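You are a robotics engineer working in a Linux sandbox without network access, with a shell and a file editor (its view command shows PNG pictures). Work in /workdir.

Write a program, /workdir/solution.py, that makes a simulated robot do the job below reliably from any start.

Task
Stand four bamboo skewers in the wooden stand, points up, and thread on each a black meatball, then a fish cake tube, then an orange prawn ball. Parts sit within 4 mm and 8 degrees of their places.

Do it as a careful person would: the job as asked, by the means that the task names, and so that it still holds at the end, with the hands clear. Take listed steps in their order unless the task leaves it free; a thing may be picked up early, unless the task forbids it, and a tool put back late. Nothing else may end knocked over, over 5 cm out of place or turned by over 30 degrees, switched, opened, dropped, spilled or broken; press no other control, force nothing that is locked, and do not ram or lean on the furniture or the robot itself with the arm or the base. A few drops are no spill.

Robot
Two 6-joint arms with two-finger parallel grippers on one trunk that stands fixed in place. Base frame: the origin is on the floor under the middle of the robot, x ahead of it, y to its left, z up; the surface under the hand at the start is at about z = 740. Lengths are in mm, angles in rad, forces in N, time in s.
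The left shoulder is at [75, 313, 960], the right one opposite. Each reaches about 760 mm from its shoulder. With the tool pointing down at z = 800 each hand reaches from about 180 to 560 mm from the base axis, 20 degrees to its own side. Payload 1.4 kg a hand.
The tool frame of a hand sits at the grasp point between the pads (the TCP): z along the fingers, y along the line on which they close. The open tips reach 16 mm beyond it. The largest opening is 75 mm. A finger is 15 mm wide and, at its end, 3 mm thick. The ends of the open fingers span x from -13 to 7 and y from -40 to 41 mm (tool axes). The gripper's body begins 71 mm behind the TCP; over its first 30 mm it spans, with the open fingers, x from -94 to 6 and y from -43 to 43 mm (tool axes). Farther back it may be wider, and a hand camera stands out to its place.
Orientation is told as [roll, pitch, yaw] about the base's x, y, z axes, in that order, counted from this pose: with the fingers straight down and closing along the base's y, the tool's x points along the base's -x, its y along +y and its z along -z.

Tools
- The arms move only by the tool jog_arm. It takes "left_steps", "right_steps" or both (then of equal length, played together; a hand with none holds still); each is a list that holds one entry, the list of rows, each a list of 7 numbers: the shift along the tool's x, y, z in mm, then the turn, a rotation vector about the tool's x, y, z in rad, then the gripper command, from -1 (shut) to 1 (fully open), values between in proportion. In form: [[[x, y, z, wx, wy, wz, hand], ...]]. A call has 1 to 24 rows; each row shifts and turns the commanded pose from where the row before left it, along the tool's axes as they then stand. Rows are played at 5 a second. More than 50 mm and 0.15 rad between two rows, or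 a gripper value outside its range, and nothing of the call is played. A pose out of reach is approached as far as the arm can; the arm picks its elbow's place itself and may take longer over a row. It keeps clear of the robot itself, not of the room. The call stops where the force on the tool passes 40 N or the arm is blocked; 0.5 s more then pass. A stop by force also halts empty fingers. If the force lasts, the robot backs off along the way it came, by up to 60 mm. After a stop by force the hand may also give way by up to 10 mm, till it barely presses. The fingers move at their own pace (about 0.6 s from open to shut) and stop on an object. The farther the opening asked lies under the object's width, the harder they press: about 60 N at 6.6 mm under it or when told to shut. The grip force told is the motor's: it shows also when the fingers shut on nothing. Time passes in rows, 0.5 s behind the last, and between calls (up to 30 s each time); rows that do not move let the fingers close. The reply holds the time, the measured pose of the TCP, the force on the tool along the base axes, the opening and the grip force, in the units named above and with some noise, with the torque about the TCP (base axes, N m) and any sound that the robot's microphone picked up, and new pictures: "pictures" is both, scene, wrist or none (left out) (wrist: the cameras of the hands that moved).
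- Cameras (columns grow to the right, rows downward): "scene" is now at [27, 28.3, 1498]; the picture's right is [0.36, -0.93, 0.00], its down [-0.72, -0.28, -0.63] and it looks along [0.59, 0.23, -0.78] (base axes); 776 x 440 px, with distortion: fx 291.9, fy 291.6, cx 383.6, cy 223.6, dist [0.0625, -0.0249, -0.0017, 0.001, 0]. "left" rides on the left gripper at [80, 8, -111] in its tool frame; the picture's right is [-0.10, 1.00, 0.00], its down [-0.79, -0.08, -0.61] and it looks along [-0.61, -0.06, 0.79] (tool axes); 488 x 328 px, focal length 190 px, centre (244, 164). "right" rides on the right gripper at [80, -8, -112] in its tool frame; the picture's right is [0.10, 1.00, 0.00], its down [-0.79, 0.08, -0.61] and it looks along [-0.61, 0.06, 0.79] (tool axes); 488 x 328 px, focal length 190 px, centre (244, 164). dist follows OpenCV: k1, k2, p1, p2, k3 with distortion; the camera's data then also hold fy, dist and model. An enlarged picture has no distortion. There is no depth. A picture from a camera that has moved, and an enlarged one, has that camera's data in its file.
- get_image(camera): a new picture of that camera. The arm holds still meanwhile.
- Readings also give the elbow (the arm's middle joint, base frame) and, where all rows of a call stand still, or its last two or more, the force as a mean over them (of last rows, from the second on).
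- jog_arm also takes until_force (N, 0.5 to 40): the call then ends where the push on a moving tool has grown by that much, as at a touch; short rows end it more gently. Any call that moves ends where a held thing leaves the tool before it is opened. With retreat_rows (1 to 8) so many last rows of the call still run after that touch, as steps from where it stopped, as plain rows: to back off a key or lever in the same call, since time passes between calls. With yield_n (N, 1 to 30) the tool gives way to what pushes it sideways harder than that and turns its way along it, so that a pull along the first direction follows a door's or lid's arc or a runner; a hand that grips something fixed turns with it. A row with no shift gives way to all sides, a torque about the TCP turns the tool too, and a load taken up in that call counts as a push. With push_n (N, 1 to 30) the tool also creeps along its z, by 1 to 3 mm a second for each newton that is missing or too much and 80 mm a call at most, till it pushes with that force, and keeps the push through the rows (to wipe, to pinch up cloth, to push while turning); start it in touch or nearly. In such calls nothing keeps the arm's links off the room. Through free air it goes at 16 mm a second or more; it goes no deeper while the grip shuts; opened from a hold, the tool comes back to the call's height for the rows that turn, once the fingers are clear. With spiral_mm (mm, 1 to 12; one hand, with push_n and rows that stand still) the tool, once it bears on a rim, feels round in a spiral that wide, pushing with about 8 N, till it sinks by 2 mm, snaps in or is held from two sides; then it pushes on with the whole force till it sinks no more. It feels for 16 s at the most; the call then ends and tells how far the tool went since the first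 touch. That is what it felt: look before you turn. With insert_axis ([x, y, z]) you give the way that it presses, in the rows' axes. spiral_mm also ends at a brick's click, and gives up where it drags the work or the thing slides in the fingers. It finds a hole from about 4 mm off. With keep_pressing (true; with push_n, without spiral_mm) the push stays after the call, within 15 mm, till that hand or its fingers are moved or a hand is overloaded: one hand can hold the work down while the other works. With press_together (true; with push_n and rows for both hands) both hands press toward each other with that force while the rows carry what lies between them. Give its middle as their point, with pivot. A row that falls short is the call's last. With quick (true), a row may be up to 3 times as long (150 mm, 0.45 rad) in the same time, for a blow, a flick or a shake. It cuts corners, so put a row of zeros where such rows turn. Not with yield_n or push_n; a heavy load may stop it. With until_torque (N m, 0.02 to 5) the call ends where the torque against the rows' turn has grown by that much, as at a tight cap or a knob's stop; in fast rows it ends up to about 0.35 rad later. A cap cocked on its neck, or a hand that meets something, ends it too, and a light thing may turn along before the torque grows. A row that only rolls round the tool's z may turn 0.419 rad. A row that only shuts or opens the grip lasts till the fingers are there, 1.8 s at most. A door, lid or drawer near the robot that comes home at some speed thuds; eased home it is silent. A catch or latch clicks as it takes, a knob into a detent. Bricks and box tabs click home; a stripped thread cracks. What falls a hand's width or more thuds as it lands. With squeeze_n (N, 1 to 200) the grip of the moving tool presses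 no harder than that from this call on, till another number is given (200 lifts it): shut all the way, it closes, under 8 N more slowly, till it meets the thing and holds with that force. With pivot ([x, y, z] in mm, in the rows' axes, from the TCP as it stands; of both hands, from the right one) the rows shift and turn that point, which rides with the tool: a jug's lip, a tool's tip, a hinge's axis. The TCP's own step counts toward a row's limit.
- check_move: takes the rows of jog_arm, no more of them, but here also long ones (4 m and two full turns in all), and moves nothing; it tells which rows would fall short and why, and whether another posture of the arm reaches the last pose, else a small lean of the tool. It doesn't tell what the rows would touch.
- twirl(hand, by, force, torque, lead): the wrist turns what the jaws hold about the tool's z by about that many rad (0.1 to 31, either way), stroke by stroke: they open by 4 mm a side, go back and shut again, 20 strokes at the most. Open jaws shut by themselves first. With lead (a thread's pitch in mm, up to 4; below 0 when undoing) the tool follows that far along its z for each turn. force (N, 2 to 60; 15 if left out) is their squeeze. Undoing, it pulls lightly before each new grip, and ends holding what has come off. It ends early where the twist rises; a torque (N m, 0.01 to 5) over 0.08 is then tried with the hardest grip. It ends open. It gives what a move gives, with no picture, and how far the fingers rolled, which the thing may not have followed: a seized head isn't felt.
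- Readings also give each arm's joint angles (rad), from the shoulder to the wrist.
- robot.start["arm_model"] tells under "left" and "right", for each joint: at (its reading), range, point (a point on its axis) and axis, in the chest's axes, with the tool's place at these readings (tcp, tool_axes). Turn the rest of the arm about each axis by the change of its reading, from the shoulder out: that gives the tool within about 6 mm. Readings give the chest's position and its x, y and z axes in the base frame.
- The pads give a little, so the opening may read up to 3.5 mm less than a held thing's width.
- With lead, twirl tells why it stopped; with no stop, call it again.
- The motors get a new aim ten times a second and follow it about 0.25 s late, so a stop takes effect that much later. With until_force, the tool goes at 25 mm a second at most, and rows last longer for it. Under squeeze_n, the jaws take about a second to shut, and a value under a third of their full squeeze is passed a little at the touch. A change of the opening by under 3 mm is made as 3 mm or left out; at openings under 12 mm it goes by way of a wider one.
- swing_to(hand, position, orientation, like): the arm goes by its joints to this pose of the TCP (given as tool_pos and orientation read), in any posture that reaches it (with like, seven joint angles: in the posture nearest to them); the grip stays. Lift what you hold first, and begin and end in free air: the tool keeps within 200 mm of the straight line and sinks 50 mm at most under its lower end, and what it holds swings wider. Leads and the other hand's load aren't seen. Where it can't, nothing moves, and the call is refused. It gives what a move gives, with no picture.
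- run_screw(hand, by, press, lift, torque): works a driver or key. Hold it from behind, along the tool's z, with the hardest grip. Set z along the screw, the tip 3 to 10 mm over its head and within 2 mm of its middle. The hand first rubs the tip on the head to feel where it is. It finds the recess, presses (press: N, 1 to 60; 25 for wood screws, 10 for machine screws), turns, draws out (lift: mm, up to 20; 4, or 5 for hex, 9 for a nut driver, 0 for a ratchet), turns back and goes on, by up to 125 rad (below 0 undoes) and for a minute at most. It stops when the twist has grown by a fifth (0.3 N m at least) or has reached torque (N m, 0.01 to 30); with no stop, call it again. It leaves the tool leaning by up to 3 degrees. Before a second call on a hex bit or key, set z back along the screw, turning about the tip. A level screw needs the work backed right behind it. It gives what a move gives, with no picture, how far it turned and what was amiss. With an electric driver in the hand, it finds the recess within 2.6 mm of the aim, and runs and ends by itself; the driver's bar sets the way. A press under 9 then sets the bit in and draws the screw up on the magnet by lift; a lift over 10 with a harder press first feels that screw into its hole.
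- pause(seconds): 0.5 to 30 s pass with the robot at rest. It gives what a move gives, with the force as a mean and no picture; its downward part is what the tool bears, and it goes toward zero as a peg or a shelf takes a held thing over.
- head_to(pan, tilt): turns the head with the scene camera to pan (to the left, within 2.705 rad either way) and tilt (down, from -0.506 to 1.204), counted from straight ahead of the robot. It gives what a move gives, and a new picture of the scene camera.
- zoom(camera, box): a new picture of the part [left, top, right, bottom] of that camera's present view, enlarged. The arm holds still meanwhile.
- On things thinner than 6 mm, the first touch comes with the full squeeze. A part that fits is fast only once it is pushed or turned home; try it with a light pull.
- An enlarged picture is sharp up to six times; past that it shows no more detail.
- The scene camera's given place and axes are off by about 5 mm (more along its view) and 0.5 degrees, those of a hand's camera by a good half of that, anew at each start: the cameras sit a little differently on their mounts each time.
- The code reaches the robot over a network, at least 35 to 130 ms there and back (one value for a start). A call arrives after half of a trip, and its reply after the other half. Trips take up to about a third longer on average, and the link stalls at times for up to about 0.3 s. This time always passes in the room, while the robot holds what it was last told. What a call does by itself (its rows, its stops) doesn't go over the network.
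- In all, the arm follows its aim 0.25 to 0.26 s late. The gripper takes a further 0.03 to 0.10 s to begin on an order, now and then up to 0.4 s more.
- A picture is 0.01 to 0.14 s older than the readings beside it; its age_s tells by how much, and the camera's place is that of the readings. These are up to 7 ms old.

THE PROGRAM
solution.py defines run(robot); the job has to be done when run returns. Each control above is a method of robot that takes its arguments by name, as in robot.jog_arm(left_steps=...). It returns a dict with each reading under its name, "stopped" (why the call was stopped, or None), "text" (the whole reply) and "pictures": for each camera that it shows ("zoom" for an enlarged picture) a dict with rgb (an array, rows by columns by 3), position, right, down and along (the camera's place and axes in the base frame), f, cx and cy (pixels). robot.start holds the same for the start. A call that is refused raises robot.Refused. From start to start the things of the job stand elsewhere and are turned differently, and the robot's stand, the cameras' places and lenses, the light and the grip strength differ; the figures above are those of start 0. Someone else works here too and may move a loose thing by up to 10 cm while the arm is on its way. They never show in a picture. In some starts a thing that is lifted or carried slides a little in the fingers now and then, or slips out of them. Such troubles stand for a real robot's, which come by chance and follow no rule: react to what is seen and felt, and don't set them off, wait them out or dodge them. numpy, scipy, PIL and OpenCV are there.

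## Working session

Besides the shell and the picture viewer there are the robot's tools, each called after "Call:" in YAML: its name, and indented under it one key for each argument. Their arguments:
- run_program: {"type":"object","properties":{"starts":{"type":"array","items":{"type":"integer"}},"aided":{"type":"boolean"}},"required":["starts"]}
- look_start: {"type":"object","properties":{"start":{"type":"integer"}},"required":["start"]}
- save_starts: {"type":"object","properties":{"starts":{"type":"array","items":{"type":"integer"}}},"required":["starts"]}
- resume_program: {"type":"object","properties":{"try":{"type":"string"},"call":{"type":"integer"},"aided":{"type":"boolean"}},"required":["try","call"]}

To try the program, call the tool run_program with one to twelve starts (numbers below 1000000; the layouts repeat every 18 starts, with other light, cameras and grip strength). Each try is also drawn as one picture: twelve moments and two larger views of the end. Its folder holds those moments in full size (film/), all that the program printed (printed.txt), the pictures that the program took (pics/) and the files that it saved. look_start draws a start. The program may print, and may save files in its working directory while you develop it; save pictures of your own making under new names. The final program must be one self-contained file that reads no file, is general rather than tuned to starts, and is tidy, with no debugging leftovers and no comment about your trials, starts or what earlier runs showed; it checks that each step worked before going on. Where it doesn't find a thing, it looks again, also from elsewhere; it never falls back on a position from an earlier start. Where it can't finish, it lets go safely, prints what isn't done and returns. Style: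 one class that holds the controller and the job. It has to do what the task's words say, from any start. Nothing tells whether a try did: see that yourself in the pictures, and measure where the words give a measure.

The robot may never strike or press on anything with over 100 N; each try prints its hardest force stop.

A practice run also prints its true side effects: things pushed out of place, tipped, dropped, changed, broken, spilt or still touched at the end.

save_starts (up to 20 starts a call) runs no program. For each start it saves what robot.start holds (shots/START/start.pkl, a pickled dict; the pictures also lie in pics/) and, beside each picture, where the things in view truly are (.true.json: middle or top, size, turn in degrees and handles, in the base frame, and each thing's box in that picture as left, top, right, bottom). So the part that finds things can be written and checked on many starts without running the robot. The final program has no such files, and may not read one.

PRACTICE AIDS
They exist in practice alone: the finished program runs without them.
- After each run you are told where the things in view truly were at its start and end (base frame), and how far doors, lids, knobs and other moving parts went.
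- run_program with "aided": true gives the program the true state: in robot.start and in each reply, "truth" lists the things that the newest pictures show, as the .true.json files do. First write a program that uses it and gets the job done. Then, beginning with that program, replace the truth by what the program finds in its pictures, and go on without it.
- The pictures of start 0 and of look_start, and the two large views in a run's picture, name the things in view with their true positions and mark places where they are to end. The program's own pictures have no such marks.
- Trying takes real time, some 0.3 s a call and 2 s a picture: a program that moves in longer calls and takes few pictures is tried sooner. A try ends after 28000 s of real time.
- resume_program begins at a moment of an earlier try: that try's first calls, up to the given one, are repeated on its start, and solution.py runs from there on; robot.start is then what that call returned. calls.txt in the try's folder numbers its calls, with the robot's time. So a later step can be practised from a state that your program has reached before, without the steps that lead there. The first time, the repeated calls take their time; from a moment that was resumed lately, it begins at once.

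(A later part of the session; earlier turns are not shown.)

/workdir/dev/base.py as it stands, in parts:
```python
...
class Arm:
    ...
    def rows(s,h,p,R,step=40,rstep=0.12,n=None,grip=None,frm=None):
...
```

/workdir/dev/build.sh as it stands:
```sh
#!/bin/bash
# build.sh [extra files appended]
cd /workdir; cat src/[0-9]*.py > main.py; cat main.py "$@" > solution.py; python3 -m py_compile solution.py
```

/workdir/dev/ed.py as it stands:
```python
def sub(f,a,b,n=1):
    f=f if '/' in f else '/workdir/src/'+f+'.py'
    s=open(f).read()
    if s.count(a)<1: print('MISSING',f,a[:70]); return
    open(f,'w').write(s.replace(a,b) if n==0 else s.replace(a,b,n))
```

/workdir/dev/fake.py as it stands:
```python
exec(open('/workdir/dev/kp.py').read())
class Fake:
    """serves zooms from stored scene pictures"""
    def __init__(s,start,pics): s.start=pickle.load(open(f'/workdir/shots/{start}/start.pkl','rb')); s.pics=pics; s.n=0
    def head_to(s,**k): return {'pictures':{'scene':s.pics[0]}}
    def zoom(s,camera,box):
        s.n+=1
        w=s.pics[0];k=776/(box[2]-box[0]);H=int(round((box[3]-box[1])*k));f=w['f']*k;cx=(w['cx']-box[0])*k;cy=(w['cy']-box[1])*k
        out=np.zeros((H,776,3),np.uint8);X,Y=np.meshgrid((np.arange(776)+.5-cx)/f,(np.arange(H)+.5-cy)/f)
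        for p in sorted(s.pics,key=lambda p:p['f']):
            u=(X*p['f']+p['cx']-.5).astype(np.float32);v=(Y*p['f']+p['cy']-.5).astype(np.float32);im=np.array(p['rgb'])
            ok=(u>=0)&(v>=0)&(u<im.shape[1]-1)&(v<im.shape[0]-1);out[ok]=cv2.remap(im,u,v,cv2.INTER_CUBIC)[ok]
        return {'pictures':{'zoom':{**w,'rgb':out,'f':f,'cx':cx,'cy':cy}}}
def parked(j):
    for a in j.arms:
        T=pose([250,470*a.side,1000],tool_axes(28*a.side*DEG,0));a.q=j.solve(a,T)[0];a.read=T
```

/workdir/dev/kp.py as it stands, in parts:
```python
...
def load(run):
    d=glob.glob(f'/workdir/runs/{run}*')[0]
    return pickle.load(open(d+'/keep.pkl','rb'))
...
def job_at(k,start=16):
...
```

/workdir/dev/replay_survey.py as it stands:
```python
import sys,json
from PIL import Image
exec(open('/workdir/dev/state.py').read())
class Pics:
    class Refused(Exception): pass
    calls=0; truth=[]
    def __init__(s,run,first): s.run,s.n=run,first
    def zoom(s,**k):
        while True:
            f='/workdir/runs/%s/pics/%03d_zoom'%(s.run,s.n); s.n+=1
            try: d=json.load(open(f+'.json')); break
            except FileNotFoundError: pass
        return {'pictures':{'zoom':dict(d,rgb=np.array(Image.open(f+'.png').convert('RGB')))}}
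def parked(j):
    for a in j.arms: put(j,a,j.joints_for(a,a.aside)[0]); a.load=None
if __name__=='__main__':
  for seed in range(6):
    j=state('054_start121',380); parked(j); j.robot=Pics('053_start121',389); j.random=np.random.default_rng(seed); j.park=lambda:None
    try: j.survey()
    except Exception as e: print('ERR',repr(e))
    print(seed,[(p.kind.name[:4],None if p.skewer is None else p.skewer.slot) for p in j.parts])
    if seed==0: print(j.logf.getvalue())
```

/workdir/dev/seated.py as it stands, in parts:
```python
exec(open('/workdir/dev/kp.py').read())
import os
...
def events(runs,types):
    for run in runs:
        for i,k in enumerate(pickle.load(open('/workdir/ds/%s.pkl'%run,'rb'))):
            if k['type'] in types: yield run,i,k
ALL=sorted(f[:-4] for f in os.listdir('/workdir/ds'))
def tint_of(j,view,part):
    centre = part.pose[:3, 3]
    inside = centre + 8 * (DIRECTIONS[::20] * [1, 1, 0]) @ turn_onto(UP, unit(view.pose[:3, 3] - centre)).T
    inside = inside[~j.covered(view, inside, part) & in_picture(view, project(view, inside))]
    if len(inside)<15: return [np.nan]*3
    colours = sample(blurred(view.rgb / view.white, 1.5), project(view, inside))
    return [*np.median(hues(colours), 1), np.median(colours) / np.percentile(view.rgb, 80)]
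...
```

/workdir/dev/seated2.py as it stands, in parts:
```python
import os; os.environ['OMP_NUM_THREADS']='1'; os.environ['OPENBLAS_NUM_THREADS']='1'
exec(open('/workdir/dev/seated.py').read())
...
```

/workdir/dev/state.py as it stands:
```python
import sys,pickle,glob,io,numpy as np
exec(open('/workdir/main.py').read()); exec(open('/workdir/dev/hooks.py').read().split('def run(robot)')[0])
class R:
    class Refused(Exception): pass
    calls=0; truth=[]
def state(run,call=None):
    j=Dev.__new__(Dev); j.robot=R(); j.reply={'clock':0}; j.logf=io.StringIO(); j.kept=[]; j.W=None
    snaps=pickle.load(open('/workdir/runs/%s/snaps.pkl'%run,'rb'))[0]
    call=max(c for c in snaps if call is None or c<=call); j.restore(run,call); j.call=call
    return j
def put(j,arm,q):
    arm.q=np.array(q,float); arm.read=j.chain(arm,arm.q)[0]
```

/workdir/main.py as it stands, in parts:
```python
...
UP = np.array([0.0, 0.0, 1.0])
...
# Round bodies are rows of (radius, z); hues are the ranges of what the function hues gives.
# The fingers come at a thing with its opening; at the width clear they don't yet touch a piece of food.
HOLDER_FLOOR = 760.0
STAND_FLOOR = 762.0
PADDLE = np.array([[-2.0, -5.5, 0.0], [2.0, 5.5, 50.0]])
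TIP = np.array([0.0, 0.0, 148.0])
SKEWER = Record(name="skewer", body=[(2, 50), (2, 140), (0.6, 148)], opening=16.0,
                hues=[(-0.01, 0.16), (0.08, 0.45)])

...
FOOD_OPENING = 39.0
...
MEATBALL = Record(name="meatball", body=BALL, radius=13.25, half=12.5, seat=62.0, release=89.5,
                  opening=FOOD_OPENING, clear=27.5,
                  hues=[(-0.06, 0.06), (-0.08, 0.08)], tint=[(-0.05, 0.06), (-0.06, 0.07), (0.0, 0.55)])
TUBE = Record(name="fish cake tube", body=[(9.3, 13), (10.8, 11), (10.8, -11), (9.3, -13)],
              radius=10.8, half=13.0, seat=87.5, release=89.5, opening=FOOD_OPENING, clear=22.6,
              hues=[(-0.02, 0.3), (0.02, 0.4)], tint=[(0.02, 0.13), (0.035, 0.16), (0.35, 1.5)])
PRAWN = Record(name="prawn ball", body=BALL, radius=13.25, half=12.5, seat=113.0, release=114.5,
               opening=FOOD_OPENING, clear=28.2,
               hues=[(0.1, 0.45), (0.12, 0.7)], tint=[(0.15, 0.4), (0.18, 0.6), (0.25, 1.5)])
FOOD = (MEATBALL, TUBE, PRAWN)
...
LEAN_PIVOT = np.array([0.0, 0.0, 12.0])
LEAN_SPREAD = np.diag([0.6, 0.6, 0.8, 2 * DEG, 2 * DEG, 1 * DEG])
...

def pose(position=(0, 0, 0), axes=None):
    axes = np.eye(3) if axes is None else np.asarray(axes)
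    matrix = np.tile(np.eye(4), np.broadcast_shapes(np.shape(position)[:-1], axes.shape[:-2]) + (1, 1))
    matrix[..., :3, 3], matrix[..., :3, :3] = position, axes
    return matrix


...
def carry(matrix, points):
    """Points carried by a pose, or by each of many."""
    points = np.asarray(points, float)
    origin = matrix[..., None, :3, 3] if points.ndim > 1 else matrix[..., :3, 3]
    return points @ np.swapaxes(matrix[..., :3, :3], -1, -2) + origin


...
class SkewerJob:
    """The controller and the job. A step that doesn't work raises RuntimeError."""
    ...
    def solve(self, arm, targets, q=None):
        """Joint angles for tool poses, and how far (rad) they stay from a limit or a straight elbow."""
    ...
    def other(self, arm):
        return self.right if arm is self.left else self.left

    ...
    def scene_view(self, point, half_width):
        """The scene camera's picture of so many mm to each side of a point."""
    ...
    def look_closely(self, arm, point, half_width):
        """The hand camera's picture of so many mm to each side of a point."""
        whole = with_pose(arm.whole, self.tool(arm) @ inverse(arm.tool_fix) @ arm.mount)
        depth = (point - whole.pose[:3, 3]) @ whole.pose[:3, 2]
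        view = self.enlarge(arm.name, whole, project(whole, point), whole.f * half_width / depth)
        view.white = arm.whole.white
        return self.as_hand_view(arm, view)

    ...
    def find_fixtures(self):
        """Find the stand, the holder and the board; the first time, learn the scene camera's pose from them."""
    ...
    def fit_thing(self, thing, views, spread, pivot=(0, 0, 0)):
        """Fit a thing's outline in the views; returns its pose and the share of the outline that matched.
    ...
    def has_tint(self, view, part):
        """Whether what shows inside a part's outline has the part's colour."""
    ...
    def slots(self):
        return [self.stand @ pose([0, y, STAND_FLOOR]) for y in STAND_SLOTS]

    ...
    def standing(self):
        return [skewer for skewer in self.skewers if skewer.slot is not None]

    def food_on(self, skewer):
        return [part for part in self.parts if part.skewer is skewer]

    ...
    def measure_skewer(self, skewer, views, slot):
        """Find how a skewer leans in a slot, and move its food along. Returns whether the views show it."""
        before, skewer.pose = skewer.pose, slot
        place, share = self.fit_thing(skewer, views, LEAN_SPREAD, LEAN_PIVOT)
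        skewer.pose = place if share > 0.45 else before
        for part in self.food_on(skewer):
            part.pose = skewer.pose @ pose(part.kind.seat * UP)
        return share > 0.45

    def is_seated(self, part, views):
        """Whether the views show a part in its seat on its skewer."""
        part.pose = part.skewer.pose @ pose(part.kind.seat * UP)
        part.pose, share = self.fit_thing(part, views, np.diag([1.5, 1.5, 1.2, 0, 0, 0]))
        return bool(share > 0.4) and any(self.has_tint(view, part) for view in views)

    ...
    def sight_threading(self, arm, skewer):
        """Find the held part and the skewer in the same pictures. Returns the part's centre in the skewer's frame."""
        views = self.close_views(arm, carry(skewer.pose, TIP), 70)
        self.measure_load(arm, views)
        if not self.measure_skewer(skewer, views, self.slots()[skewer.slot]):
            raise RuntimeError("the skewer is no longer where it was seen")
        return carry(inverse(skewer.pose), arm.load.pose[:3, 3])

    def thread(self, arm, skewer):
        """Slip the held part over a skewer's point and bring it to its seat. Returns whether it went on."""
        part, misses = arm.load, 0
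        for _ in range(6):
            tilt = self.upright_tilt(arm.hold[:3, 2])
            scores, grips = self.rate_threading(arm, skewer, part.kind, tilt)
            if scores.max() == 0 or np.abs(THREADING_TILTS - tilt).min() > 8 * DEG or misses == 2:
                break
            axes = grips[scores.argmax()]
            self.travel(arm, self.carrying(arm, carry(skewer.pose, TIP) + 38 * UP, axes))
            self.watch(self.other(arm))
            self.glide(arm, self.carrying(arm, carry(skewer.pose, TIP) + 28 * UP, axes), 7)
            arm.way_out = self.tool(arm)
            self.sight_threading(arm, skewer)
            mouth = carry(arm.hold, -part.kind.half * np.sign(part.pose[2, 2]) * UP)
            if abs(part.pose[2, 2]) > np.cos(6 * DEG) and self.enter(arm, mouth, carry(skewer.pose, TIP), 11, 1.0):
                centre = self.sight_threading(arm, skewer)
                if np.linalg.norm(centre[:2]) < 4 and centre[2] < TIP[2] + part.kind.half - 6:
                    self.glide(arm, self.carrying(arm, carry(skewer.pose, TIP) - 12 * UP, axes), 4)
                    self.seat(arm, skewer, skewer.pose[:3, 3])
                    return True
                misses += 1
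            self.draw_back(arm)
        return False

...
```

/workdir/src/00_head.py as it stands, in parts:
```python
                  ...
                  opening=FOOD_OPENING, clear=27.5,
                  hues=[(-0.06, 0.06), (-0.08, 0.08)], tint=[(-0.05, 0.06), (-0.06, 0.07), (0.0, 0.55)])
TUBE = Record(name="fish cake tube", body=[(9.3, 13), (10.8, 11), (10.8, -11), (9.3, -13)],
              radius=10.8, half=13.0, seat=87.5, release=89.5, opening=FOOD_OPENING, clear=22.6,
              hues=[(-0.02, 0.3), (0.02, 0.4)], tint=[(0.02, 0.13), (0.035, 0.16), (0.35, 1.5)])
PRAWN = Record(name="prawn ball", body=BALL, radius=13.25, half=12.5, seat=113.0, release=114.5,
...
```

View /tmp/m.png

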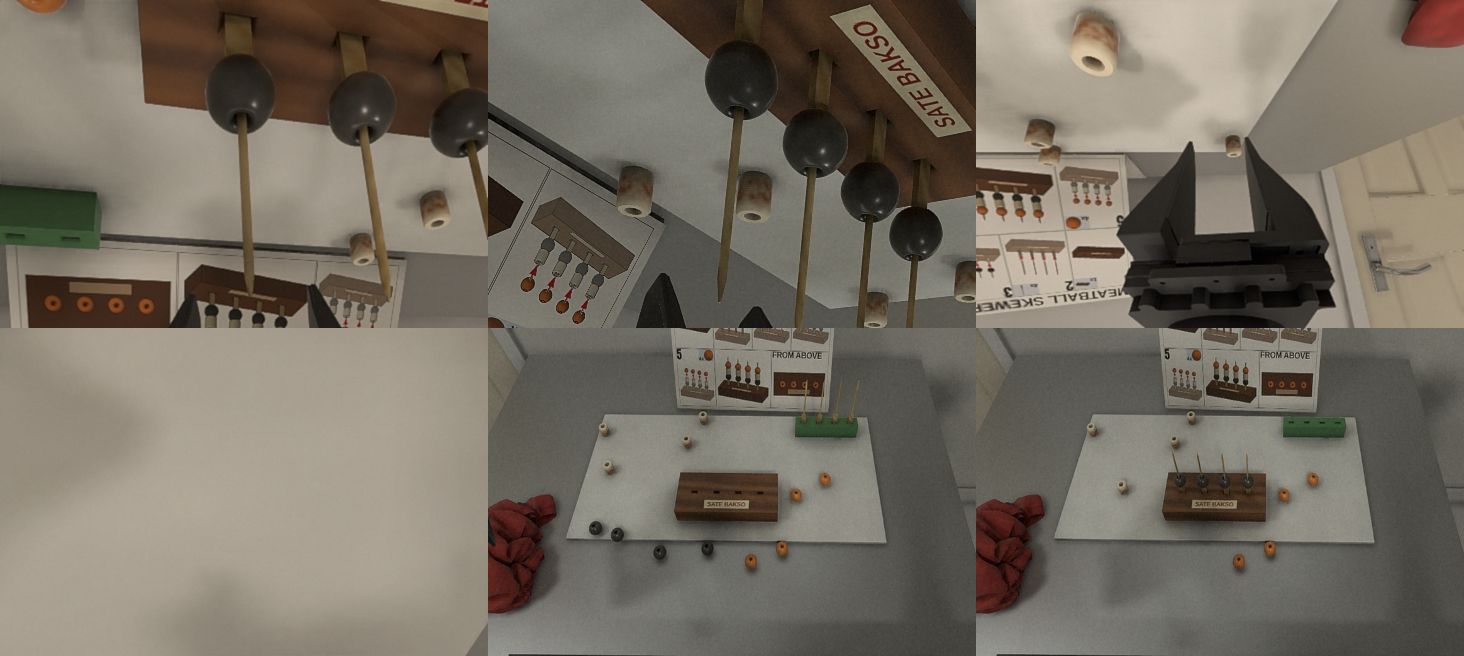

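```bash
cd /workdir && cat runs/0[3-5]*/printed.txt | grep -i "looking again\|Not done\|While" | sed 's/\[.*\]//; s/(.*)//' | sort | uniq -c | sort -rn | head -30; cat > dev/margins.py <<'E'
import re,glob,collections,numpy as np
np.set_printoptions(precision=2,suppress=True,linewidth=200)
D=collections.defaultdict(list)
for f in sorted(glob.glob('/workdir/runs/0[4-9]*/log.txt')+glob.glob('/workdir/runs/03[89]*/log.txt')):
    stack=[]
    for l in open(f):
        m=re.match(r'\s*[\d.]+ c(\d+) *',l[:13])
        if not m: continue
        body=l[13:]; d=len(body)-len(body.lstrip()); w=body.split()
        if not w: continue
        stack=[s for s in stack if s[0]<d]
        m2=re.match(r'fit#(\d+) (.*) share ([\d.]+)',body.strip())
        if m2: D[(stack[-1][1] if stack else '-',m2[2])].append((float(m2[3]),f.split('/')[-2],int(m2[1])))
        else: stack.append((d,w[0]))
for k in sorted(D):
    s=np.array([x[0] for x in D[k]]); print(k,len(s),np.histogram(s,np.arange(0,1.11,0.1))[0])
import pickle; pickle.dump(dict(D),open('/tmp/D.pkl','wb'))
E
python3 dev/margins.py
```

```text
     23 Looking again, as the right arm finds no free way to .
     23 Looking again, as the left arm finds no free way to .
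     22 Looking again, as the fish cake tube is no longer where it was seen.
     16 Looking again, as the fish cake tube doesn't show in the left hand.
     14 Looking again, as no further prawn ball is within reach.
     13 Looking again, as no further skewer is within reach.
     11 Looking again, as no further meatball was found.
     11 Looking again, as no further fish cake tube is within reach.
      9 Looking again, as the meatball is no longer where it was seen.
      5 Looking again, as the skewer is no longer where it was seen.
      5 Looking again, as the prawn ball is no longer where it was seen.
      5 Looking again, as the meatball doesn't show in the left hand.
      4 While finishing: the right arm finds no free way to .
      4 Looking again, as the left fingers don't feel the fish cake tube.
      4 Looking again, as the fish cake tube is no longer in the left hand.
      3 Not done: 4 skewer to thread, the last check.
      2 While finishing: the left arm finds no free way to .
      2 Not done: 1 fish cake tube to thread, the last check.
      2 Not done: 0 skewer to thread, and the last check.
      2 Looking again, as the left hand didn't come to rest at the meatball.
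      2 Looking again, as the left hand couldn't be located in its pictures.
      2 Looking again, as the left hand can't reach .
      2 Looking again, as the fish cake tube doesn't show in its seat.
      2 Looking again, as no further meatball is within reach.
      2 Looking again, as no further fish cake tube was found.
      1 Not done: 3 skewer to thread, the last check.
      1 Not done: 2 prawn ball to thread, the last check.
      1 Not done: 2 meatball to thread, the last check.
      1 Not done: 1 skewer to thread, the last check.
      1 Not done: 1 prawn ball to thread, the last check.
('close_on', 'fish cake tube') 169 [ 0  0  0  0  0  0  0  0 38 72 59]
('close_on', 'meatball') 193 [  0   0   0   0   0   0   0   0  27 120  46]
('close_on', 'prawn ball') 201 [ 0  0  0  0  0  0  5 21 72 90 13]
('close_on', 'skewer') 168 [  0   0   0   0   0   0   1   6  14 147   0]
('fetch_food', 'fish cake tube') 178 [  6   0   0   0   0   0   0   1   3 131  37]
('fetch_food', 'meatball') 220 [  3   1   0   0   0   0   0   0   8 115  93]
('fetch_food', 'prawn ball') 207 [ 4  0  0  0  0  0  1  0 44 80 78]
('fetch_skewer', 'skewer') 168 [  0   0   0   0   0   0   0   0  10 157   1]
('insert_skewer', 'skewer') 585 [  0   0   0   0   0   0   0   0  70 515   0]
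('inspect', 'fish cake tube') 200 [  0   0   0   0   0   0   0   0  12 188   0]
('inspect', 'meatball') 200 [  0   0   0   0   0   0   5 120  69   6   0]
('inspect', 'prawn ball') 200 [  0   0   0   0   0   0   0   2  59 138   1]
('inspect', 'skewer') 200 [  0   0   0   0   0   0   0   0   5 182  13]
('seat', 'fish cake tube') 368 [  0   0   0   2  11   6  11  35 103 191   9]
('seat', 'meatball') 936 [  0   0   0   0   0  29 311 435 141  20   0]
('seat', 'prawn ball') 516 [  0   0   0   0   0  20  72 129 118 174   3]
('seat', 'skewer') 512 [  0   0   0   0   0   0   2   3  21 415  71]
('sight_threading', 'fish cake tube') 835 [  0   0   0  26 127 150 105 188 168  71   0]
('sight_threading', 'meatball') 746 [  0   0   0   0   0  11 217 269 127 118   4]
('sight_threading', 'prawn ball') 529 [  0   0   0   0   0  20  77 135  97 192   8]
('sight_threading', 'skewer') 1012 [  0   0   0   0   0   0   0   0  17 483 512]
('straighten', 'prawn ball') 8 [0 0 0 0 0 0 0 0 0 4 4]
('survey', 'fish cake tube') 42 [ 0  0  3 10  0  0  0  1  8 20  0]
('survey', 'meatball') 52 [ 0  0  0  0  0  0  0  0  2 46  4]
('survey', 'prawn ball') 5 [0 0 0 0 0 0 0 0 0 5 0]
('survey', 'skewer') 445 [  0   0   0   1   0   0   0   1   5 428  10]
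```

```bash
cd /workdir && cat > dev/absent.py <<'E'
import os; os.environ['OMP_NUM_THREADS']='1'; os.environ['OPENBLAS_NUM_THREADS']='1'
import json; from PIL import Image
exec(open('/workdir/dev/kp.py').read())
cv2.setNumThreads(1)
class Pics:
    class Refused(Exception): pass
    def __init__(s,d):
        s.start=pickle.load(open('/workdir/shots/0/start.pkl','rb'))
        s.fs=sorted([f for f in glob.glob(d+'/pics/*.json') if not os.path.basename(f).startswith('000')],key=lambda f:int(os.path.basename(f).split('_')[0]))
    def nxt(s):
        f=s.fs.pop(0); return dict(json.load(open(f)),rgb=np.array(Image.open(f[:-4]+'png').convert('RGB')))
    def zoom(s,**k): return {'pictures':{'zoom':s.nxt()}}
    def head_to(s,**k): return {'pictures':{'scene':s.nxt()}}
out=[]
for d in sorted(glob.glob('/workdir/runs/0[45]*'))[int(sys.argv[1])::2]:
    try:
        j=SkewerJob(Pics(d))
        for a in j.arms: a.q=j.solve(a,a.aside)[0]; a.read=a.aside
        j.find_fixtures(); j.robot.nxt(); v=j.scene_view(carry(j.stand,835*UP),160)
        row=[]
        for slot in j.slots():
            sk=Record(kind=SKEWER,pose=slot,slot=0)
            r=[j.fit_thing(sk,[v],LEAN_SPREAD,LEAN_PIVOT)[1]]
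            for kind in FOOD:
                p=Record(kind=kind,skewer=sk,pose=slot@pose(kind.seat*UP)); p.pose,sh=j.fit_thing(p,[v],np.diag([1.5,1.5,1.2,0,0,0])); r+=[sh,j.has_tint(v,p)]
            row.append(r)
        print(d.split('/')[-1],np.max(row,0),flush=True)
    except Exception as e: print(d,'ERR',repr(e)[:80])
E
(python3 dev/absent.py 0 > /tmp/a0.txt & python3 dev/absent.py 1 > /tmp/a1.txt; wait); cat /tmp/a0.txt /tmp/a1.txt | sort | cut -c1-100
```

```text
/workdir/runs/043_start94 ERR IndexError('pop from empty list')
/workdir/runs/044_start94 ERR IndexError('pop from empty list')
/workdir/runs/045_start94 ERR IndexError('pop from empty list')
/workdir/runs/047_start94 ERR IndexError('pop from empty list')
/workdir/runs/049_start100 ERR IndexError('pop from empty list')
040_start82 [0.08 0.   0.   0.23 0.   0.09 0.  ]
040_start83 [0.06 0.04 0.   0.23 0.   0.   0.  ]
040_start84 [0.08 0.   0.   0.24 0.   0.   0.  ]
040_start85 [0.1  0.   0.   0.22 0.   0.   0.  ]
040_start86 [0.22 0.   0.   0.26 0.   0.09 0.  ]
040_start87 [0.08 0.   0.   0.24 0.   0.04 0.  ]
041_start88 [0.07 0.   0.   0.28 0.   0.   0.  ]
041_start89 [0.16 0.   0.   0.23 0.   0.07 0.  ]
041_start90 [0.15 0.   0.   0.26 0.   0.   0.  ]
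041_start91 [0.1  0.   0.   0.2  0.   0.02 0.  ]
041_start92 [0.14 0.   0.   0.29 1.   0.   0.  ]
041_start93 [0.08 0.   0.   0.22 1.   0.   0.  ]
042_start94 [0.07 0.   0.   0.18 0.   0.11 0.  ]
042_start95 [0.09 0.   0.   0.17 0.   0.07 0.  ]
042_start96 [0.1  0.   0.   0.28 0.   0.09 0.  ]
042_start97 [0.06 0.   0.   0.21 0.   0.04 0.  ]
042_start98 [0.09 0.05 0.   0.2  0.   0.   0.  ]
042_start99 [0.09 0.   0.   0.24 1.   0.   0.  ]
046_start79 [0.08 0.   0.   0.2  0.   0.09 0.  ]
046_start94 [0.11 0.   0.   0.24 0.   0.05 0.  ]
048_start100 [0.06 0.   0.   0.23 1.   0.   0.  ]
048_start101 [0.1  0.   0.   0.24 0.   0.   0.  ]
048_start102 [0.09 0.   0.   0.24 0.   0.   0.  ]
048_start103 [0.14 0.05 0.   0.31 1.   0.   0.  ]
048_start104 [0.16 0.   0.   0.18 0.   0.07 0.  ]
048_start94 [0.11 0.   0.   0.24 0.   0.05 0.  ]
050_start100 [0.05 0.   0.   0.23 0.   0.   0.  ]
051_start100 [0.08 0.   0.   0.23 0.   0.   0.  ]
051_start105 [0.09 0.   0.   0.15 0.   0.09 0.  ]
051_start106 [0.13 0.   0.   0.3  0.   0.05 0.  ]
051_start107 [0.1  0.07 0.   0.19 1.   0.07 0.  ]
051_start108 [0.09 0.   0.   0.26 0.   0.05 0.  ]
051_start109 [0.07 0.   0.   0.24 0.   0.05 0.  ]
052_start110 [0.05 0.   0.   0.21 0.   0.   0.  ]
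052_start111 [0.13 0.   0.   0.24 0.   0.   0.  ]
052_start112 [0.12 0.   0.   0.22 0.   0.05 0.  ]
052_start113 [0.11 0.   0.   0.21 0.   0.   0.  ]
052_start114 [0.06 0.   0.   0.28 0.   0.11 0.  ]
052_start115 [0.07 0.   0.   0.21 0.   0.07 0.  ]
053_start116 [0.19 0.   0.   0.28 0.   0.   0.  ]
053_start117 [0.1  0.   0.   0.31 0.   0.09 0.  ]
053_start118 [0.09 0.   0.   0.21 0.   0.05 0.  ]
053_start119 [0.07 0.   0.   0.3  0.   0.02 0.  ]
053_start120 [0.07 0.   0.   0.28 0.   0.   0.  ]
053_start121 [0.29 0.   0.   0.33 0.   0.07 0.  ]
054_start121 [0.29 0.   0.   0.37 0.   0.11 0.  ]
```

```bash
cd /workdir && cat dev/ed.py && python3 - <<'E'
exec(open('/workdir/dev/ed.py').read())
sub('01_const','''# The fingers come at a thing with its opening; at the width clear they don't yet touch a piece of food.
''','''# The fingers come at a thing with its opening; at the width clear they don't yet touch a piece of food.
# A thing shows in a slot or a seat if more than the share match of its outline is found there.
''')
sub('01_const','''body=[(2, 50), (2, 140), (0.6, 148)], opening=16.0,
''','''body=[(2, 50), (2, 140), (0.6, 148)], opening=16.0, match=0.5,
''')
sub('01_const','''opening=FOOD_OPENING, clear=27.5,
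''','''opening=FOOD_OPENING, clear=27.5, match=0.4,
''')
sub('01_const','''opening=FOOD_OPENING, clear=22.6,
''','''opening=FOOD_OPENING, clear=22.6, match=0.62,
''')
sub('01_const','''opening=FOOD_OPENING, clear=28.2,
''','''opening=FOOD_OPENING, clear=28.2, match=0.4,
''')
sub('50_ready','''        skewer.pose = place if share > 0.45 else before
''','''        skewer.pose = place if share > SKEWER.match else before
''')
sub('50_ready','''        return share > 0.45
''','''        return share > SKEWER.match
''')
sub('50_ready','''        return bool(share > 0.4) and any''','''        return bool(share > part.kind.match) and any''')
sub('60_handle','''    def thread(self, arm, skewer):
''','''    def check_order(self, arm, skewer):
        """The watching arm's camera must show the held part's seat empty, and the parts that belong under it."""
        views = [self.look_closely(self.other(arm), carry(skewer.pose, 95 * UP), 90)]
        taken = self.is_seated(Record(kind=arm.load.kind, skewer=skewer), views)
        if taken or not all(self.is_seated(part, views) for part in self.food_on(skewer)):
            raise RuntimeError(f"the skewer doesn't look ready for a {arm.load.kind.name}")

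    def thread(self, arm, skewer):
''')
sub('60_handle','''            self.sight_threading(arm, skewer)
            mouth =''','''            self.sight_threading(arm, skewer)
            self.check_order(arm, skewer)
            mouth =''')
E
dev/build.sh; python3 dev/replay_survey.py | grep "^[0-9] \|ERR"
cat > dev/seated4.py <<'E'
import os; os.environ['OMP_NUM_THREADS']='1'; os.environ['OPENBLAS_NUM_THREADS']='1'
exec(open('/workdir/dev/seated.py').read())
cv2.setNumThreads(1)
half=int(sys.argv[1]); rows=[]
for run,i,k in events(ALL[half::2],('seat','inspect')):
    j,thing,views=job_at(k)
    if not any(k['index']): continue
    thing.pose=k['place']
    on=[p for p in j.parts if np.linalg.norm((p.pose[:3,3]-thing.pose[:3,3])[:2])<9]
    n=len(on)
    for v in views[1:2] if k['type']=='seat' else views:
      for f in range(min(n+1,3)):
        kind=FOOD[f]
        part=next((p for p in on if p.kind is kind),None) or Record(kind=kind,skewer=thing)
        part.pose=thing.pose@pose(kind.seat*UP)
        part.pose,share=j.fit_thing(part,[v],np.diag([1.5,1.5,1.2,0,0,0]))
        rows.append((run,i,k['type'] if v.pose[2,3]<1400 else 'scene',n,f,share,j.has_tint(v,part),tint_of(j,v,part)))
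pickle.dump(rows,open('/tmp/rows%d.pkl'%half,'wb'))
E
(python3 dev/seated4.py 0 & python3 dev/seated4.py 1; wait) 2>&1 | tail -5; python3 - <<'E'
import pickle,numpy as np
np.set_printoptions(precision=3,suppress=True,linewidth=200)
R=sum([pickle.load(open('/tmp/rows%d.pkl'%h,'rb')) for h in (0,1)],[]); M=(.4,.62,.4)
for t in ('seat','inspect','scene'):
  for n in range(4):
    for f in range(3):
        r=[x for x in R if x[2]==t and x[3]==n and x[4]==f]
        if not r: continue
        s=np.array([x[5] for x in r]); T=np.array([x[7] for x in r]); wrong=[x for x in r if (x[5]>M[f] and x[6])!=(f<n)]
        print(t,'n',n,'f',f,len(r),np.percentile(s,[0,1,50,99,100]),'tint',np.nanmin(T,0),np.nanmax(T,0),'WRONG',len(wrong),[(x[0],x[1],round(x[5],2),np.round(x[7],2)) for x in wrong][:4])
E
```

```text
def sub(f,a,b,n=1):
    f=f if '/' in f else '/workdir/src/'+f+'.py'
    s=open(f).read()
    if s.count(a)<1: print('MISSING',f,a[:70]); return
    open(f,'w').write(s.replace(a,b) if n==0 else s.replace(a,b,n))
MISSING /workdir/src/01_const.py # The fingers come at a thing with its opening; at the width clear the
MISSING /workdir/src/01_const.py body=[(2, 50), (2, 140), (0.6, 148)], opening=16.0,

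MISSING /workdir/src/01_const.py opening=FOOD_OPENING, clear=27.5,

MISSING /workdir/src/01_const.py opening=FOOD_OPENING, clear=22.6,

MISSING /workdir/src/01_const.py opening=FOOD_OPENING, clear=28.2,

ERR AttributeError("'types.SimpleNamespace' object has no attribute 'match'")
0 []
ERR AttributeError("'types.SimpleNamespace' object has no attribute 'match'")
1 []
ERR AttributeError("'types.SimpleNamespace' object has no attribute 'match'")
2 []
ERR AttributeError("'types.SimpleNamespace' object has no attribute 'match'")
3 []
ERR AttributeError("'types.SimpleNamespace' object has no attribute 'match'")
4 []
ERR AttributeError("'types.SimpleNamespace' object has no attribute 'match'")
5 []
seat n 0 f 0 284 [0.    0.    0.038 0.173 0.226] tint [-0.004 -0.001  0.475] [0.139 0.169 1.15 ] WRONG 0 []
seat n 1 f 0 277 [0.566 0.577 0.717 0.904 0.923] tint [0.004 0.016 0.186] [0.034 0.069 0.395] WRONG 0 []
seat n 1 f 1 277 [0.05  0.051 0.186 0.492 0.559] tint [-0.007  0.001  0.612] [0.048 0.084 1.115] WRONG 0 []
seat n 2 f 0 267 [0.488 0.531 0.69  0.886 0.907] tint [0.003 0.018 0.172] [0.037 0.08  0.359] WRONG 1 [('041_start91', 19, np.float64(0.77), array([0.03, 0.08, 0.19], dtype=float32))]
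seat n 2 f 1 267 [0.172 0.831 0.967 1.    1.   ] tint [-0.001  0.005  0.39 ] [0.132 0.144 1.003] WRONG 2 [('033_start58', 20, np.float64(0.17), array([-0.,  0.,  1.], dtype=float32)), ('034_start61', 24, np.float64(0.92), array([0.13, 0.14, 0.51], dtype=float32))]
seat n 2 f 2 267 [0.    0.    0.058 0.14  1.   ] tint [-0.185 -0.     0.368] [0.017 0.189 1.044] WRONG 0 []
seat n 3 f 0 268 [0.5   0.532 0.716 0.886 0.976] tint [0.003 0.016 0.162] [0.04  0.077 0.347] WRONG 2 [('041_start91', 31, np.float64(0.85), array([0.03, 0.07, 0.2 ], dtype=float32)), ('041_start91', 42, np.float64(0.75), array([0.04, 0.08, 0.19], dtype=float32))]
seat n 3 f 1 268 [0.78  0.844 0.961 1.    1.   ] tint [0.081 0.088 0.371] [0.138 0.15  0.788] WRONG 3 [('031_start48', 40, np.float64(0.96), array([0.13, 0.14, 0.38], dtype=float32)), ('040_start84', 30, np.float64(1.0), array([0.14, 0.15, 0.4 ], dtype=float32)), ('052_start113', 30, np.float64(0.98), array([0.13, 0.14, 0.41], dtype=float32))]
seat n 3 f 2 268 [0.717 0.765 0.918 1.    1.   ] tint [0.217 0.277 0.379] [0.26  0.353 0.77 ] WRONG 0 []
inspect n 3 f 0 144 [0.61  0.626 0.86  1.    1.   ] tint [0.001 0.016 0.188] [0.027 0.05  0.333] WRONG 0 []
inspect n 3 f 1 144 [0.88  0.882 0.98  1.    1.   ] tint [0.078 0.092 0.414] [0.136 0.136 0.689] WRONG 4 [('033_start60', 51, np.float64(0.96), array([0.13, 0.13, 0.6 ], dtype=float32)), ('031_start47', 45, np.float64(0.92), array([0.13, 0.14, 0.55], dtype=float32)), ('038_start73', 40, np.float64(0.98), array([0.13, 0.13, 0.53], dtype=float32)), ('048_start101', 40, np.float64(0.92), array([0.14, 0.13, 0.59], dtype=float32))]
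inspect n 3 f 2 144 [0.78  0.791 0.922 1.    1.   ] tint [0.209 0.271 0.411] [0.242 0.32  0.648] WRONG 0 []
scene n 3 f 0 72 [0.919 0.92  0.973 1.    1.   ] tint [0.003 0.016 0.215] [0.026 0.048 0.324] WRONG 0 []
scene n 3 f 1 72 [0.722 0.728 0.92  0.982 1.   ] tint [0.058 0.074 0.512] [0.095 0.103 0.755] WRONG 0 []
scene n 3 f 2 72 [0.962 0.975 1.    1.    1.   ] tint [0.199 0.285 0.536] [0.238 0.322 0.718] WRONG 0 []
```

```bash
cd /workdir && python3 - <<'E'
exec(open('/workdir/dev/ed.py').read())
F='00_head'
sub(F,'''# The fingers come at a thing with its opening; at the width clear they don't yet touch a piece of food.
''','''# The fingers come at a thing with its opening; at the width clear they don't yet touch a piece of food.
# A thing shows in a slot or a seat if more than the share match of its outline is found there.
''')
sub(F,'''body=[(2, 50), (2, 140), (0.6, 148)], opening=16.0,
''','''body=[(2, 50), (2, 140), (0.6, 148)], opening=16.0, match=0.5,
''')
sub(F,'''opening=FOOD_OPENING, clear=27.5,
''','''opening=FOOD_OPENING, clear=27.5, match=0.4,
''')
sub(F,'''opening=FOOD_OPENING, clear=22.6,
''','''opening=FOOD_OPENING, clear=22.6, match=0.62,
''')
sub(F,'''opening=FOOD_OPENING, clear=28.2,
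''','''opening=FOOD_OPENING, clear=28.2, match=0.4,
''')
sub(F,'tint=[(-0.05, 0.06), (-0.06, 0.07), (0.0, 0.55)]','tint=[(-0.05, 0.06), (-0.06, 0.11), (0.0, 0.55)]')
sub(F,'tint=[(0.02, 0.13), (0.035, 0.16), (0.35, 1.5)]','tint=[(0.02, 0.17), (0.035, 0.2), (0.3, 1.5)]')
E
dev/build.sh; sed -n 38,63p src/00_head.py; python3 dev/replay_survey.py | grep "^[0-9] \|ERR"; ls dev; ls shots | wc -l
```

```text
# Round bodies are rows of (radius, z); hues are the ranges of what the function hues gives.
# The fingers come at a thing with its opening; at the width clear they don't yet touch a piece of food.
# A thing shows in a slot or a seat if more than the share match of its outline is found there.
HOLDER_FLOOR = 760.0
STAND_FLOOR = 762.0
PADDLE = np.array([[-2.0, -5.5, 0.0], [2.0, 5.5, 50.0]])
TIP = np.array([0.0, 0.0, 148.0])
SKEWER = Record(name="skewer", body=[(2, 50), (2, 140), (0.6, 148)], opening=16.0, match=0.5,
                hues=[(-0.01, 0.16), (0.08, 0.45)])

# The food in the order of threading; its hole runs along z. It is let go of at one height on the
# skewer (release) and slides to another (seat).
# tint holds the ranges of the median hues and of the median brightness against the surroundings.
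FOOD_OPENING = 39.0
BALL = [(13.25 * np.sin(a), 13.25 * np.cos(a)) for a in np.linspace(20, 160, 15) * DEG]
MEATBALL = Record(name="meatball", body=BALL, radius=13.25, half=12.5, seat=62.0, release=89.5,
                  opening=FOOD_OPENING, clear=27.5, match=0.4,
                  hues=[(-0.06, 0.06), (-0.08, 0.08)], tint=[(-0.05, 0.06), (-0.06, 0.11), (0.0, 0.55)])
TUBE = Record(name="fish cake tube", body=[(9.3, 13), (10.8, 11), (10.8, -11), (9.3, -13)],
              radius=10.8, half=13.0, seat=87.5, release=89.5, opening=FOOD_OPENING, clear=22.6, match=0.62,
              hues=[(-0.02, 0.3), (0.02, 0.4)], tint=[(0.02, 0.17), (0.035, 0.2), (0.3, 1.5)])
PRAWN = Record(name="prawn ball", body=BALL, radius=13.25, half=12.5, seat=113.0, release=114.5,
               opening=FOOD_OPENING, clear=28.2, match=0.4,
               hues=[(0.1, 0.45), (0.12, 0.7)], tint=[(0.15, 0.4), (0.18, 0.6), (0.25, 1.5)])
FOOD = (MEATBALL, TUBE, PRAWN)
TUBE_BORE = 5.0
0 [('meat', 0), ('meat', 1), ('meat', 2), ('meat', 3), ('praw', None), ('praw', None), ('praw', None), ('fish', None), ('praw', None), ('fish', None), ('fish', None), ('fish', None)]
1 [('meat', 0), ('meat', 1), ('meat', 2), ('meat', 3), ('praw', None), ('praw', None), ('praw', None), ('fish', None), ('praw', None), ('fish', None), ('fish', None), ('fish', None)]
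2 [('meat', 0), ('meat', 1), ('meat', 2), ('meat', 3), ('praw', None), ('praw', None), ('praw', None), ('fish', None), ('praw', None), ('fish', None), ('fish', None), ('fish', None)]
3 [('meat', 0), ('meat', 1), ('meat', 2), ('meat', 3), ('praw', None), ('praw', None), ('praw', None), ('fish', None), ('praw', None), ('fish', None), ('fish', None), ('fish', None)]
4 [('meat', 0), ('meat', 1), ('meat', 2), ('meat', 3), ('praw', None), ('praw', None), ('praw', None), ('fish', None), ('praw', None), ('fish', None), ('fish', None), ('fish', None)]
5 [('meat', 0), ('meat', 1), ('meat', 2), ('meat', 3), ('praw', None), ('praw', None), ('praw', None), ('fish', None), ('praw', None), ('fish', None), ('fish', None), ('fish', None)]
absent.py
armgap.py
ba.py
base.py
bias.py
blobt.py
build.sh
check.py
curve.py
dips.py
ed.py
endtilt.py
fake.py
fault.py
feel.py
fing.pkl
fitk.py
ftest.py
ftest2.py
gaps.py
grips.py
grips2.py
hooks.py
kin.py
kinsim.py
kp.py
lean.py
lk.py
lookstat.py
margins.py
mkds.py
mont.py
offs.py
p1.py
p2.py
p3.py
p4.py
p5.py
pnp.py
pnp2.py
probe.py
reload.py
relook.py
replay_survey.py
seated.py
seated2.py
seated3.py
seated4.py
shares.py
sights.py
slides.py
state.py
sum.py
t1.py
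t2.py
t3.py
t4.py
t5.py
t6.py
tilts.py
vis.py
ways.py
zz.py
18
```

```bash
cd /workdir && cat > dev/firsts.py <<'E'
import os; os.environ['OMP_NUM_THREADS']='1'; os.environ['OPENBLAS_NUM_THREADS']='1'
import json; from PIL import Image
exec(open('/workdir/dev/fake.py').read())
cv2.setNumThreads(1)
class Noisy(Fake):
    sigma=0; rng=np.random.default_rng(1)
    def zoom(s,**k):
        r=super().zoom(**k); p=r['pictures']['zoom']
        p['rgb']=np.clip(p['rgb']+s.sigma*(s.rng.normal(size=p['rgb'].shape[:2]+(1,))*0.8+0.6*s.rng.normal(size=p['rgb'].shape)),0,255); return r
def first_pics(d):
    out=[]
    for f in sorted([f for f in glob.glob(d+'/pics/*.json') if not os.path.basename(f).startswith('000') and 'true' not in f],key=lambda f:int(os.path.basename(f).split('_')[0])):
        p=json.load(open(f))
        if p['position'][2]<1400: break
        out.append(dict(p,rgb=np.array(Image.open(f[:-4]+'png').convert('RGB'))))
    return out
def survey(pics,sigma):
    r=Noisy(0,pics); r.sigma=sigma; j=SkewerJob(r); parked(j); j.park=lambda:None; j.survey()
    return j
if sys.argv[0].endswith('firsts.py'):
  for d in sorted(glob.glob('/workdir/runs/04[0128]*')+glob.glob('/workdir/runs/05[1-4]*'))[int(sys.argv[1])::2]:
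    pics=first_pics(d); line=d.split('/')[-1]; ref=None
    im=pics[2]['rgb'].astype(np.float32)[...,1]; line+=' grain %.1f lvl %d'%(1.48*np.median(np.abs(im-cv2.GaussianBlur(im,(0,0),2))),np.median(im))
    for sigma in (0,4,8):
        try:
            j=survey(pics,sigma)
            got=[(p.kind.name,p.pose[:3,3],p.pose[2,2]) for p in j.parts]; ref=ref or got
            odd=[(n,np.round(p)) for n,p,z in got if not any(n==m and np.linalg.norm(p-q)<3 for m,q,_ in ref)]
            line+=' | s%d %d %s st%d tilt%d %s'%(sigma,len(j.skewers),''.join(str(sum(p.kind is k for p in j.parts)) for k in FOOD),len(j.standing())+sum(p.skewer is not None for p in j.parts),sum(abs(z)<0.98 for _,_,z in got),odd or '')
        except Exception as e: line+=' | ERR '+repr(e)[:60]
    print(line,flush=True)
E
(time (python3 dev/firsts.py 0 > /tmp/a0.txt & python3 dev/firsts.py 1 > /tmp/a1.txt; wait)) 2>&1 | grep real; cat /tmp/a0.txt /tmp/a1.txt | sort | cut -c1-220
```

```text
real	0m6.815s
040_start82 grain 1.5 lvl 133 | ERR AttributeError("'Noisy' object has no attribute 'Refused'") | ERR AttributeError("'Noisy' object has no attribute 'Refused'") | ERR AttributeError("'Noisy' object has no attribute 'Ref
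040_start83 grain 1.3 lvl 143 | ERR AttributeError("'Noisy' object has no attribute 'Refused'") | ERR AttributeError("'Noisy' object has no attribute 'Refused'") | ERR AttributeError("'Noisy' object has no attribute 'Ref
040_start84 grain 1.4 lvl 139 | ERR AttributeError("'Noisy' object has no attribute 'Refused'") | ERR AttributeError("'Noisy' object has no attribute 'Refused'") | ERR AttributeError("'Noisy' object has no attribute 'Ref
040_start85 grain 1.5 lvl 176 | ERR AttributeError("'Noisy' object has no attribute 'Refused'") | ERR AttributeError("'Noisy' object has no attribute 'Refused'") | ERR AttributeError("'Noisy' object has no attribute 'Ref
040_start86 grain 1.7 lvl 138 | ERR AttributeError("'Noisy' object has no attribute 'Refused'") | ERR AttributeError("'Noisy' object has no attribute 'Refused'") | ERR AttributeError("'Noisy' object has no attribute 'Ref
040_start87 grain 1.6 lvl 148 | ERR AttributeError("'Noisy' object has no attribute 'Refused'") | ERR AttributeError("'Noisy' object has no attribute 'Refused'") | ERR AttributeError("'Noisy' object has no attribute 'Ref
041_start88 grain 1.6 lvl 172 | ERR AttributeError("'Noisy' object has no attribute 'Refused'") | ERR AttributeError("'Noisy' object has no attribute 'Refused'") | ERR AttributeError("'Noisy' object has no attribute 'Ref
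041_start89 grain 2.0 lvl 174 | ERR AttributeError("'Noisy' object has no attribute 'Refused'") | ERR AttributeError("'Noisy' object has no attribute 'Refused'") | ERR AttributeError("'Noisy' object has no attribute 'Ref
041_start90 grain 2.4 lvl 157 | ERR AttributeError("'Noisy' object has no attribute 'Refused'") | ERR AttributeError("'Noisy' object has no attribute 'Refused'") | ERR AttributeError("'Noisy' object has no attribute 'Ref
041_start91 grain 1.0 lvl 133 | ERR AttributeError("'Noisy' object has no attribute 'Refused'") | ERR AttributeError("'Noisy' object has no attribute 'Refused'") | ERR AttributeError("'Noisy' object has no attribute 'Ref
041_start92 grain 2.5 lvl 149 | ERR AttributeError("'Noisy' object has no attribute 'Refused'") | ERR AttributeError("'Noisy' object has no attribute 'Refused'") | ERR AttributeError("'Noisy' object has no attribute 'Ref
041_start93 grain 1.7 lvl 144 | ERR AttributeError("'Noisy' object has no attribute 'Refused'") | ERR AttributeError("'Noisy' object has no attribute 'Refused'") | ERR AttributeError("'Noisy' object has no attribute 'Ref
042_start94 grain 1.9 lvl 206 | ERR AttributeError("'Noisy' object has no attribute 'Refused'") | ERR AttributeError("'Noisy' object has no attribute 'Refused'") | ERR AttributeError("'Noisy' object has no attribute 'Ref
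042_start95 grain 1.0 lvl 160 | ERR AttributeError("'Noisy' object has no attribute 'Refused'") | ERR AttributeError("'Noisy' object has no attribute 'Refused'") | ERR AttributeError("'Noisy' object has no attribute 'Ref
042_start96 grain 1.1 lvl 131 | ERR AttributeError("'Noisy' object has no attribute 'Refused'") | ERR AttributeError("'Noisy' object has no attribute 'Refused'") | ERR AttributeError("'Noisy' object has no attribute 'Ref
042_start97 grain 1.8 lvl 154 | ERR AttributeError("'Noisy' object has no attribute 'Refused'") | ERR AttributeError("'Noisy' object has no attribute 'Refused'") | ERR AttributeError("'Noisy' object has no attribute 'Ref
042_start98 grain 2.0 lvl 144 | ERR AttributeError("'Noisy' object has no attribute 'Refused'") | ERR AttributeError("'Noisy' object has no attribute 'Refused'") | ERR AttributeError("'Noisy' object has no attribute 'Ref
042_start99 grain 1.9 lvl 189 | ERR AttributeError("'Noisy' object has no attribute 'Refused'") | ERR AttributeError("'Noisy' object has no attribute 'Refused'") | ERR AttributeError("'Noisy' object has no attribute 'Ref
048_start100 grain 1.6 lvl 148 | ERR AttributeError("'Noisy' object has no attribute 'Refused'") | ERR AttributeError("'Noisy' object has no attribute 'Refused'") | ERR AttributeError("'Noisy' object has no attribute 'Re
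048_start101 grain 1.1 lvl 145 | ERR AttributeError("'Noisy' object has no attribute 'Refused'") | ERR AttributeError("'Noisy' object has no attribute 'Refused'") | ERR AttributeError("'Noisy' object has no attribute 'Re
048_start102 grain 1.8 lvl 154 | ERR AttributeError("'Noisy' object has no attribute 'Refused'") | ERR AttributeError("'Noisy' object has no attribute 'Refused'") | ERR AttributeError("'Noisy' object has no attribute 'Re
048_start103 grain 2.6 lvl 147 | ERR AttributeError("'Noisy' object has no attribute 'Refused'") | ERR AttributeError("'Noisy' object has no attribute 'Refused'") | ERR AttributeError("'Noisy' object has no attribute 'Re
048_start104 grain 0.9 lvl 161 | ERR AttributeError("'Noisy' object has no attribute 'Refused'") | ERR AttributeError("'Noisy' object has no attribute 'Refused'") | ERR AttributeError("'Noisy' object has no attribute 'Re
048_start94 grain 1.9 lvl 206 | ERR AttributeError("'Noisy' object has no attribute 'Refused'") | ERR AttributeError("'Noisy' object has no attribute 'Refused'") | ERR AttributeError("'Noisy' object has no attribute 'Ref
051_start100 grain 1.6 lvl 147 | ERR AttributeError("'Noisy' object has no attribute 'Refused'") | ERR AttributeError("'Noisy' object has no attribute 'Refused'") | ERR AttributeError("'Noisy' object has no attribute 'Re
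051_start105 grain 1.1 lvl 148 | ERR AttributeError("'Noisy' object has no attribute 'Refused'") | ERR AttributeError("'Noisy' object has no attribute 'Refused'") | ERR AttributeError("'Noisy' object has no attribute 'Re
051_start106 grain 2.4 lvl 155 | ERR AttributeError("'Noisy' object has no attribute 'Refused'") | ERR AttributeError("'Noisy' object has no attribute 'Refused'") | ERR AttributeError("'Noisy' object has no attribute 'Re
051_start107 grain 1.1 lvl 158 | ERR AttributeError("'Noisy' object has no attribute 'Refused'") | ERR AttributeError("'Noisy' object has no attribute 'Refused'") | ERR AttributeError("'Noisy' object has no attribute 'Re
051_start108 grain 1.5 lvl 135 | ERR AttributeError("'Noisy' object has no attribute 'Refused'") | ERR AttributeError("'Noisy' object has no attribute 'Refused'") | ERR AttributeError("'Noisy' object has no attribute 'Re
051_start109 grain 1.1 lvl 141 | ERR AttributeError("'Noisy' object has no attribute 'Refused'") | ERR AttributeError("'Noisy' object has no attribute 'Refused'") | ERR AttributeError("'Noisy' object has no attribute 'Re
052_start110 grain 1.3 lvl 157 | ERR AttributeError("'Noisy' object has no attribute 'Refused'") | ERR AttributeError("'Noisy' object has no attribute 'Refused'") | ERR AttributeError("'Noisy' object has no attribute 'Re
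052_start111 grain 1.8 lvl 126 | ERR AttributeError("'Noisy' object has no attribute 'Refused'") | ERR AttributeError("'Noisy' object has no attribute 'Refused'") | ERR AttributeError("'Noisy' object has no attribute 'Re
052_start112 grain 1.4 lvl 142 | ERR AttributeError("'Noisy' object has no attribute 'Refused'") | ERR AttributeError("'Noisy' object has no attribute 'Refused'") | ERR AttributeError("'Noisy' object has no attribute 'Re
052_start113 grain 0.9 lvl 133 | ERR AttributeError("'Noisy' object has no attribute 'Refused'") | ERR AttributeError("'Noisy' object has no attribute 'Refused'") | ERR AttributeError("'Noisy' object has no attribute 'Re
052_start114 grain 1.3 lvl 140 | ERR AttributeError("'Noisy' object has no attribute 'Refused'") | ERR AttributeError("'Noisy' object has no attribute 'Refused'") | ERR AttributeError("'Noisy' object has no attribute 'Re
052_start115 grain 1.4 lvl 163 | ERR AttributeError("'Noisy' object has no attribute 'Refused'") | ERR AttributeError("'Noisy' object has no attribute 'Refused'") | ERR AttributeError("'Noisy' object has no attribute 'Re
053_start116 grain 2.4 lvl 129 | ERR AttributeError("'Noisy' object has no attribute 'Refused'") | ERR AttributeError("'Noisy' object has no attribute 'Refused'") | ERR AttributeError("'Noisy' object has no attribute 'Re
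053_start117 grain 2.6 lvl 168 | ERR AttributeError("'Noisy' object has no attribute 'Refused'") | ERR AttributeError("'Noisy' object has no attribute 'Refused'") | ERR AttributeError("'Noisy' object has no attribute 'Re
053_start118 grain 1.4 lvl 153 | ERR AttributeError("'Noisy' object has no attribute 'Refused'") | ERR AttributeError("'Noisy' object has no attribute 'Refused'") | ERR AttributeError("'Noisy' object has no attribute 'Re
053_start119 grain 1.8 lvl 132 | ERR AttributeError("'Noisy' object has no attribute 'Refused'") | ERR AttributeError("'Noisy' object has no attribute 'Refused'") | ERR AttributeError("'Noisy' object has no attribute 'Re
053_start120 grain 1.9 lvl 151 | ERR AttributeError("'Noisy' object has no attribute 'Refused'") | ERR AttributeError("'Noisy' object has no attribute 'Refused'") | ERR AttributeError("'Noisy' object has no attribute 'Re
053_start121 grain 2.6 lvl 122 | ERR AttributeError("'Noisy' object has no attribute 'Refused'") | ERR AttributeError("'Noisy' object has no attribute 'Refused'") | ERR AttributeError("'Noisy' object has no attribute 'Re
054_start121 grain 2.6 lvl 122 | ERR AttributeError("'Noisy' object has no attribute 'Refused'") | ERR AttributeError("'Noisy' object has no attribute 'Refused'") | ERR AttributeError("'Noisy' object has no attribute 'Re
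```

```bash
cd /workdir && sed -i 's/^    sigma=0; rng/    Refused=KeyboardInterrupt; sigma=0; rng/; s/for sigma in (0,4,8)/for sigma in (0,3,6)/' dev/firsts.py && (time (python3 dev/firsts.py 0 > /tmp/a0.txt & python3 dev/firsts.py 1 > /tmp/a1.txt; wait)) 2>&1 | grep real; cat /tmp/a0.txt /tmp/a1.txt | sort | cut -c1-200 | sed 's/ st0 tilt0 //g; s/grain //'
```

```text
Still running in the background as job /tmp/bash_jobs.1000/867093198654 (pid 13462).
```

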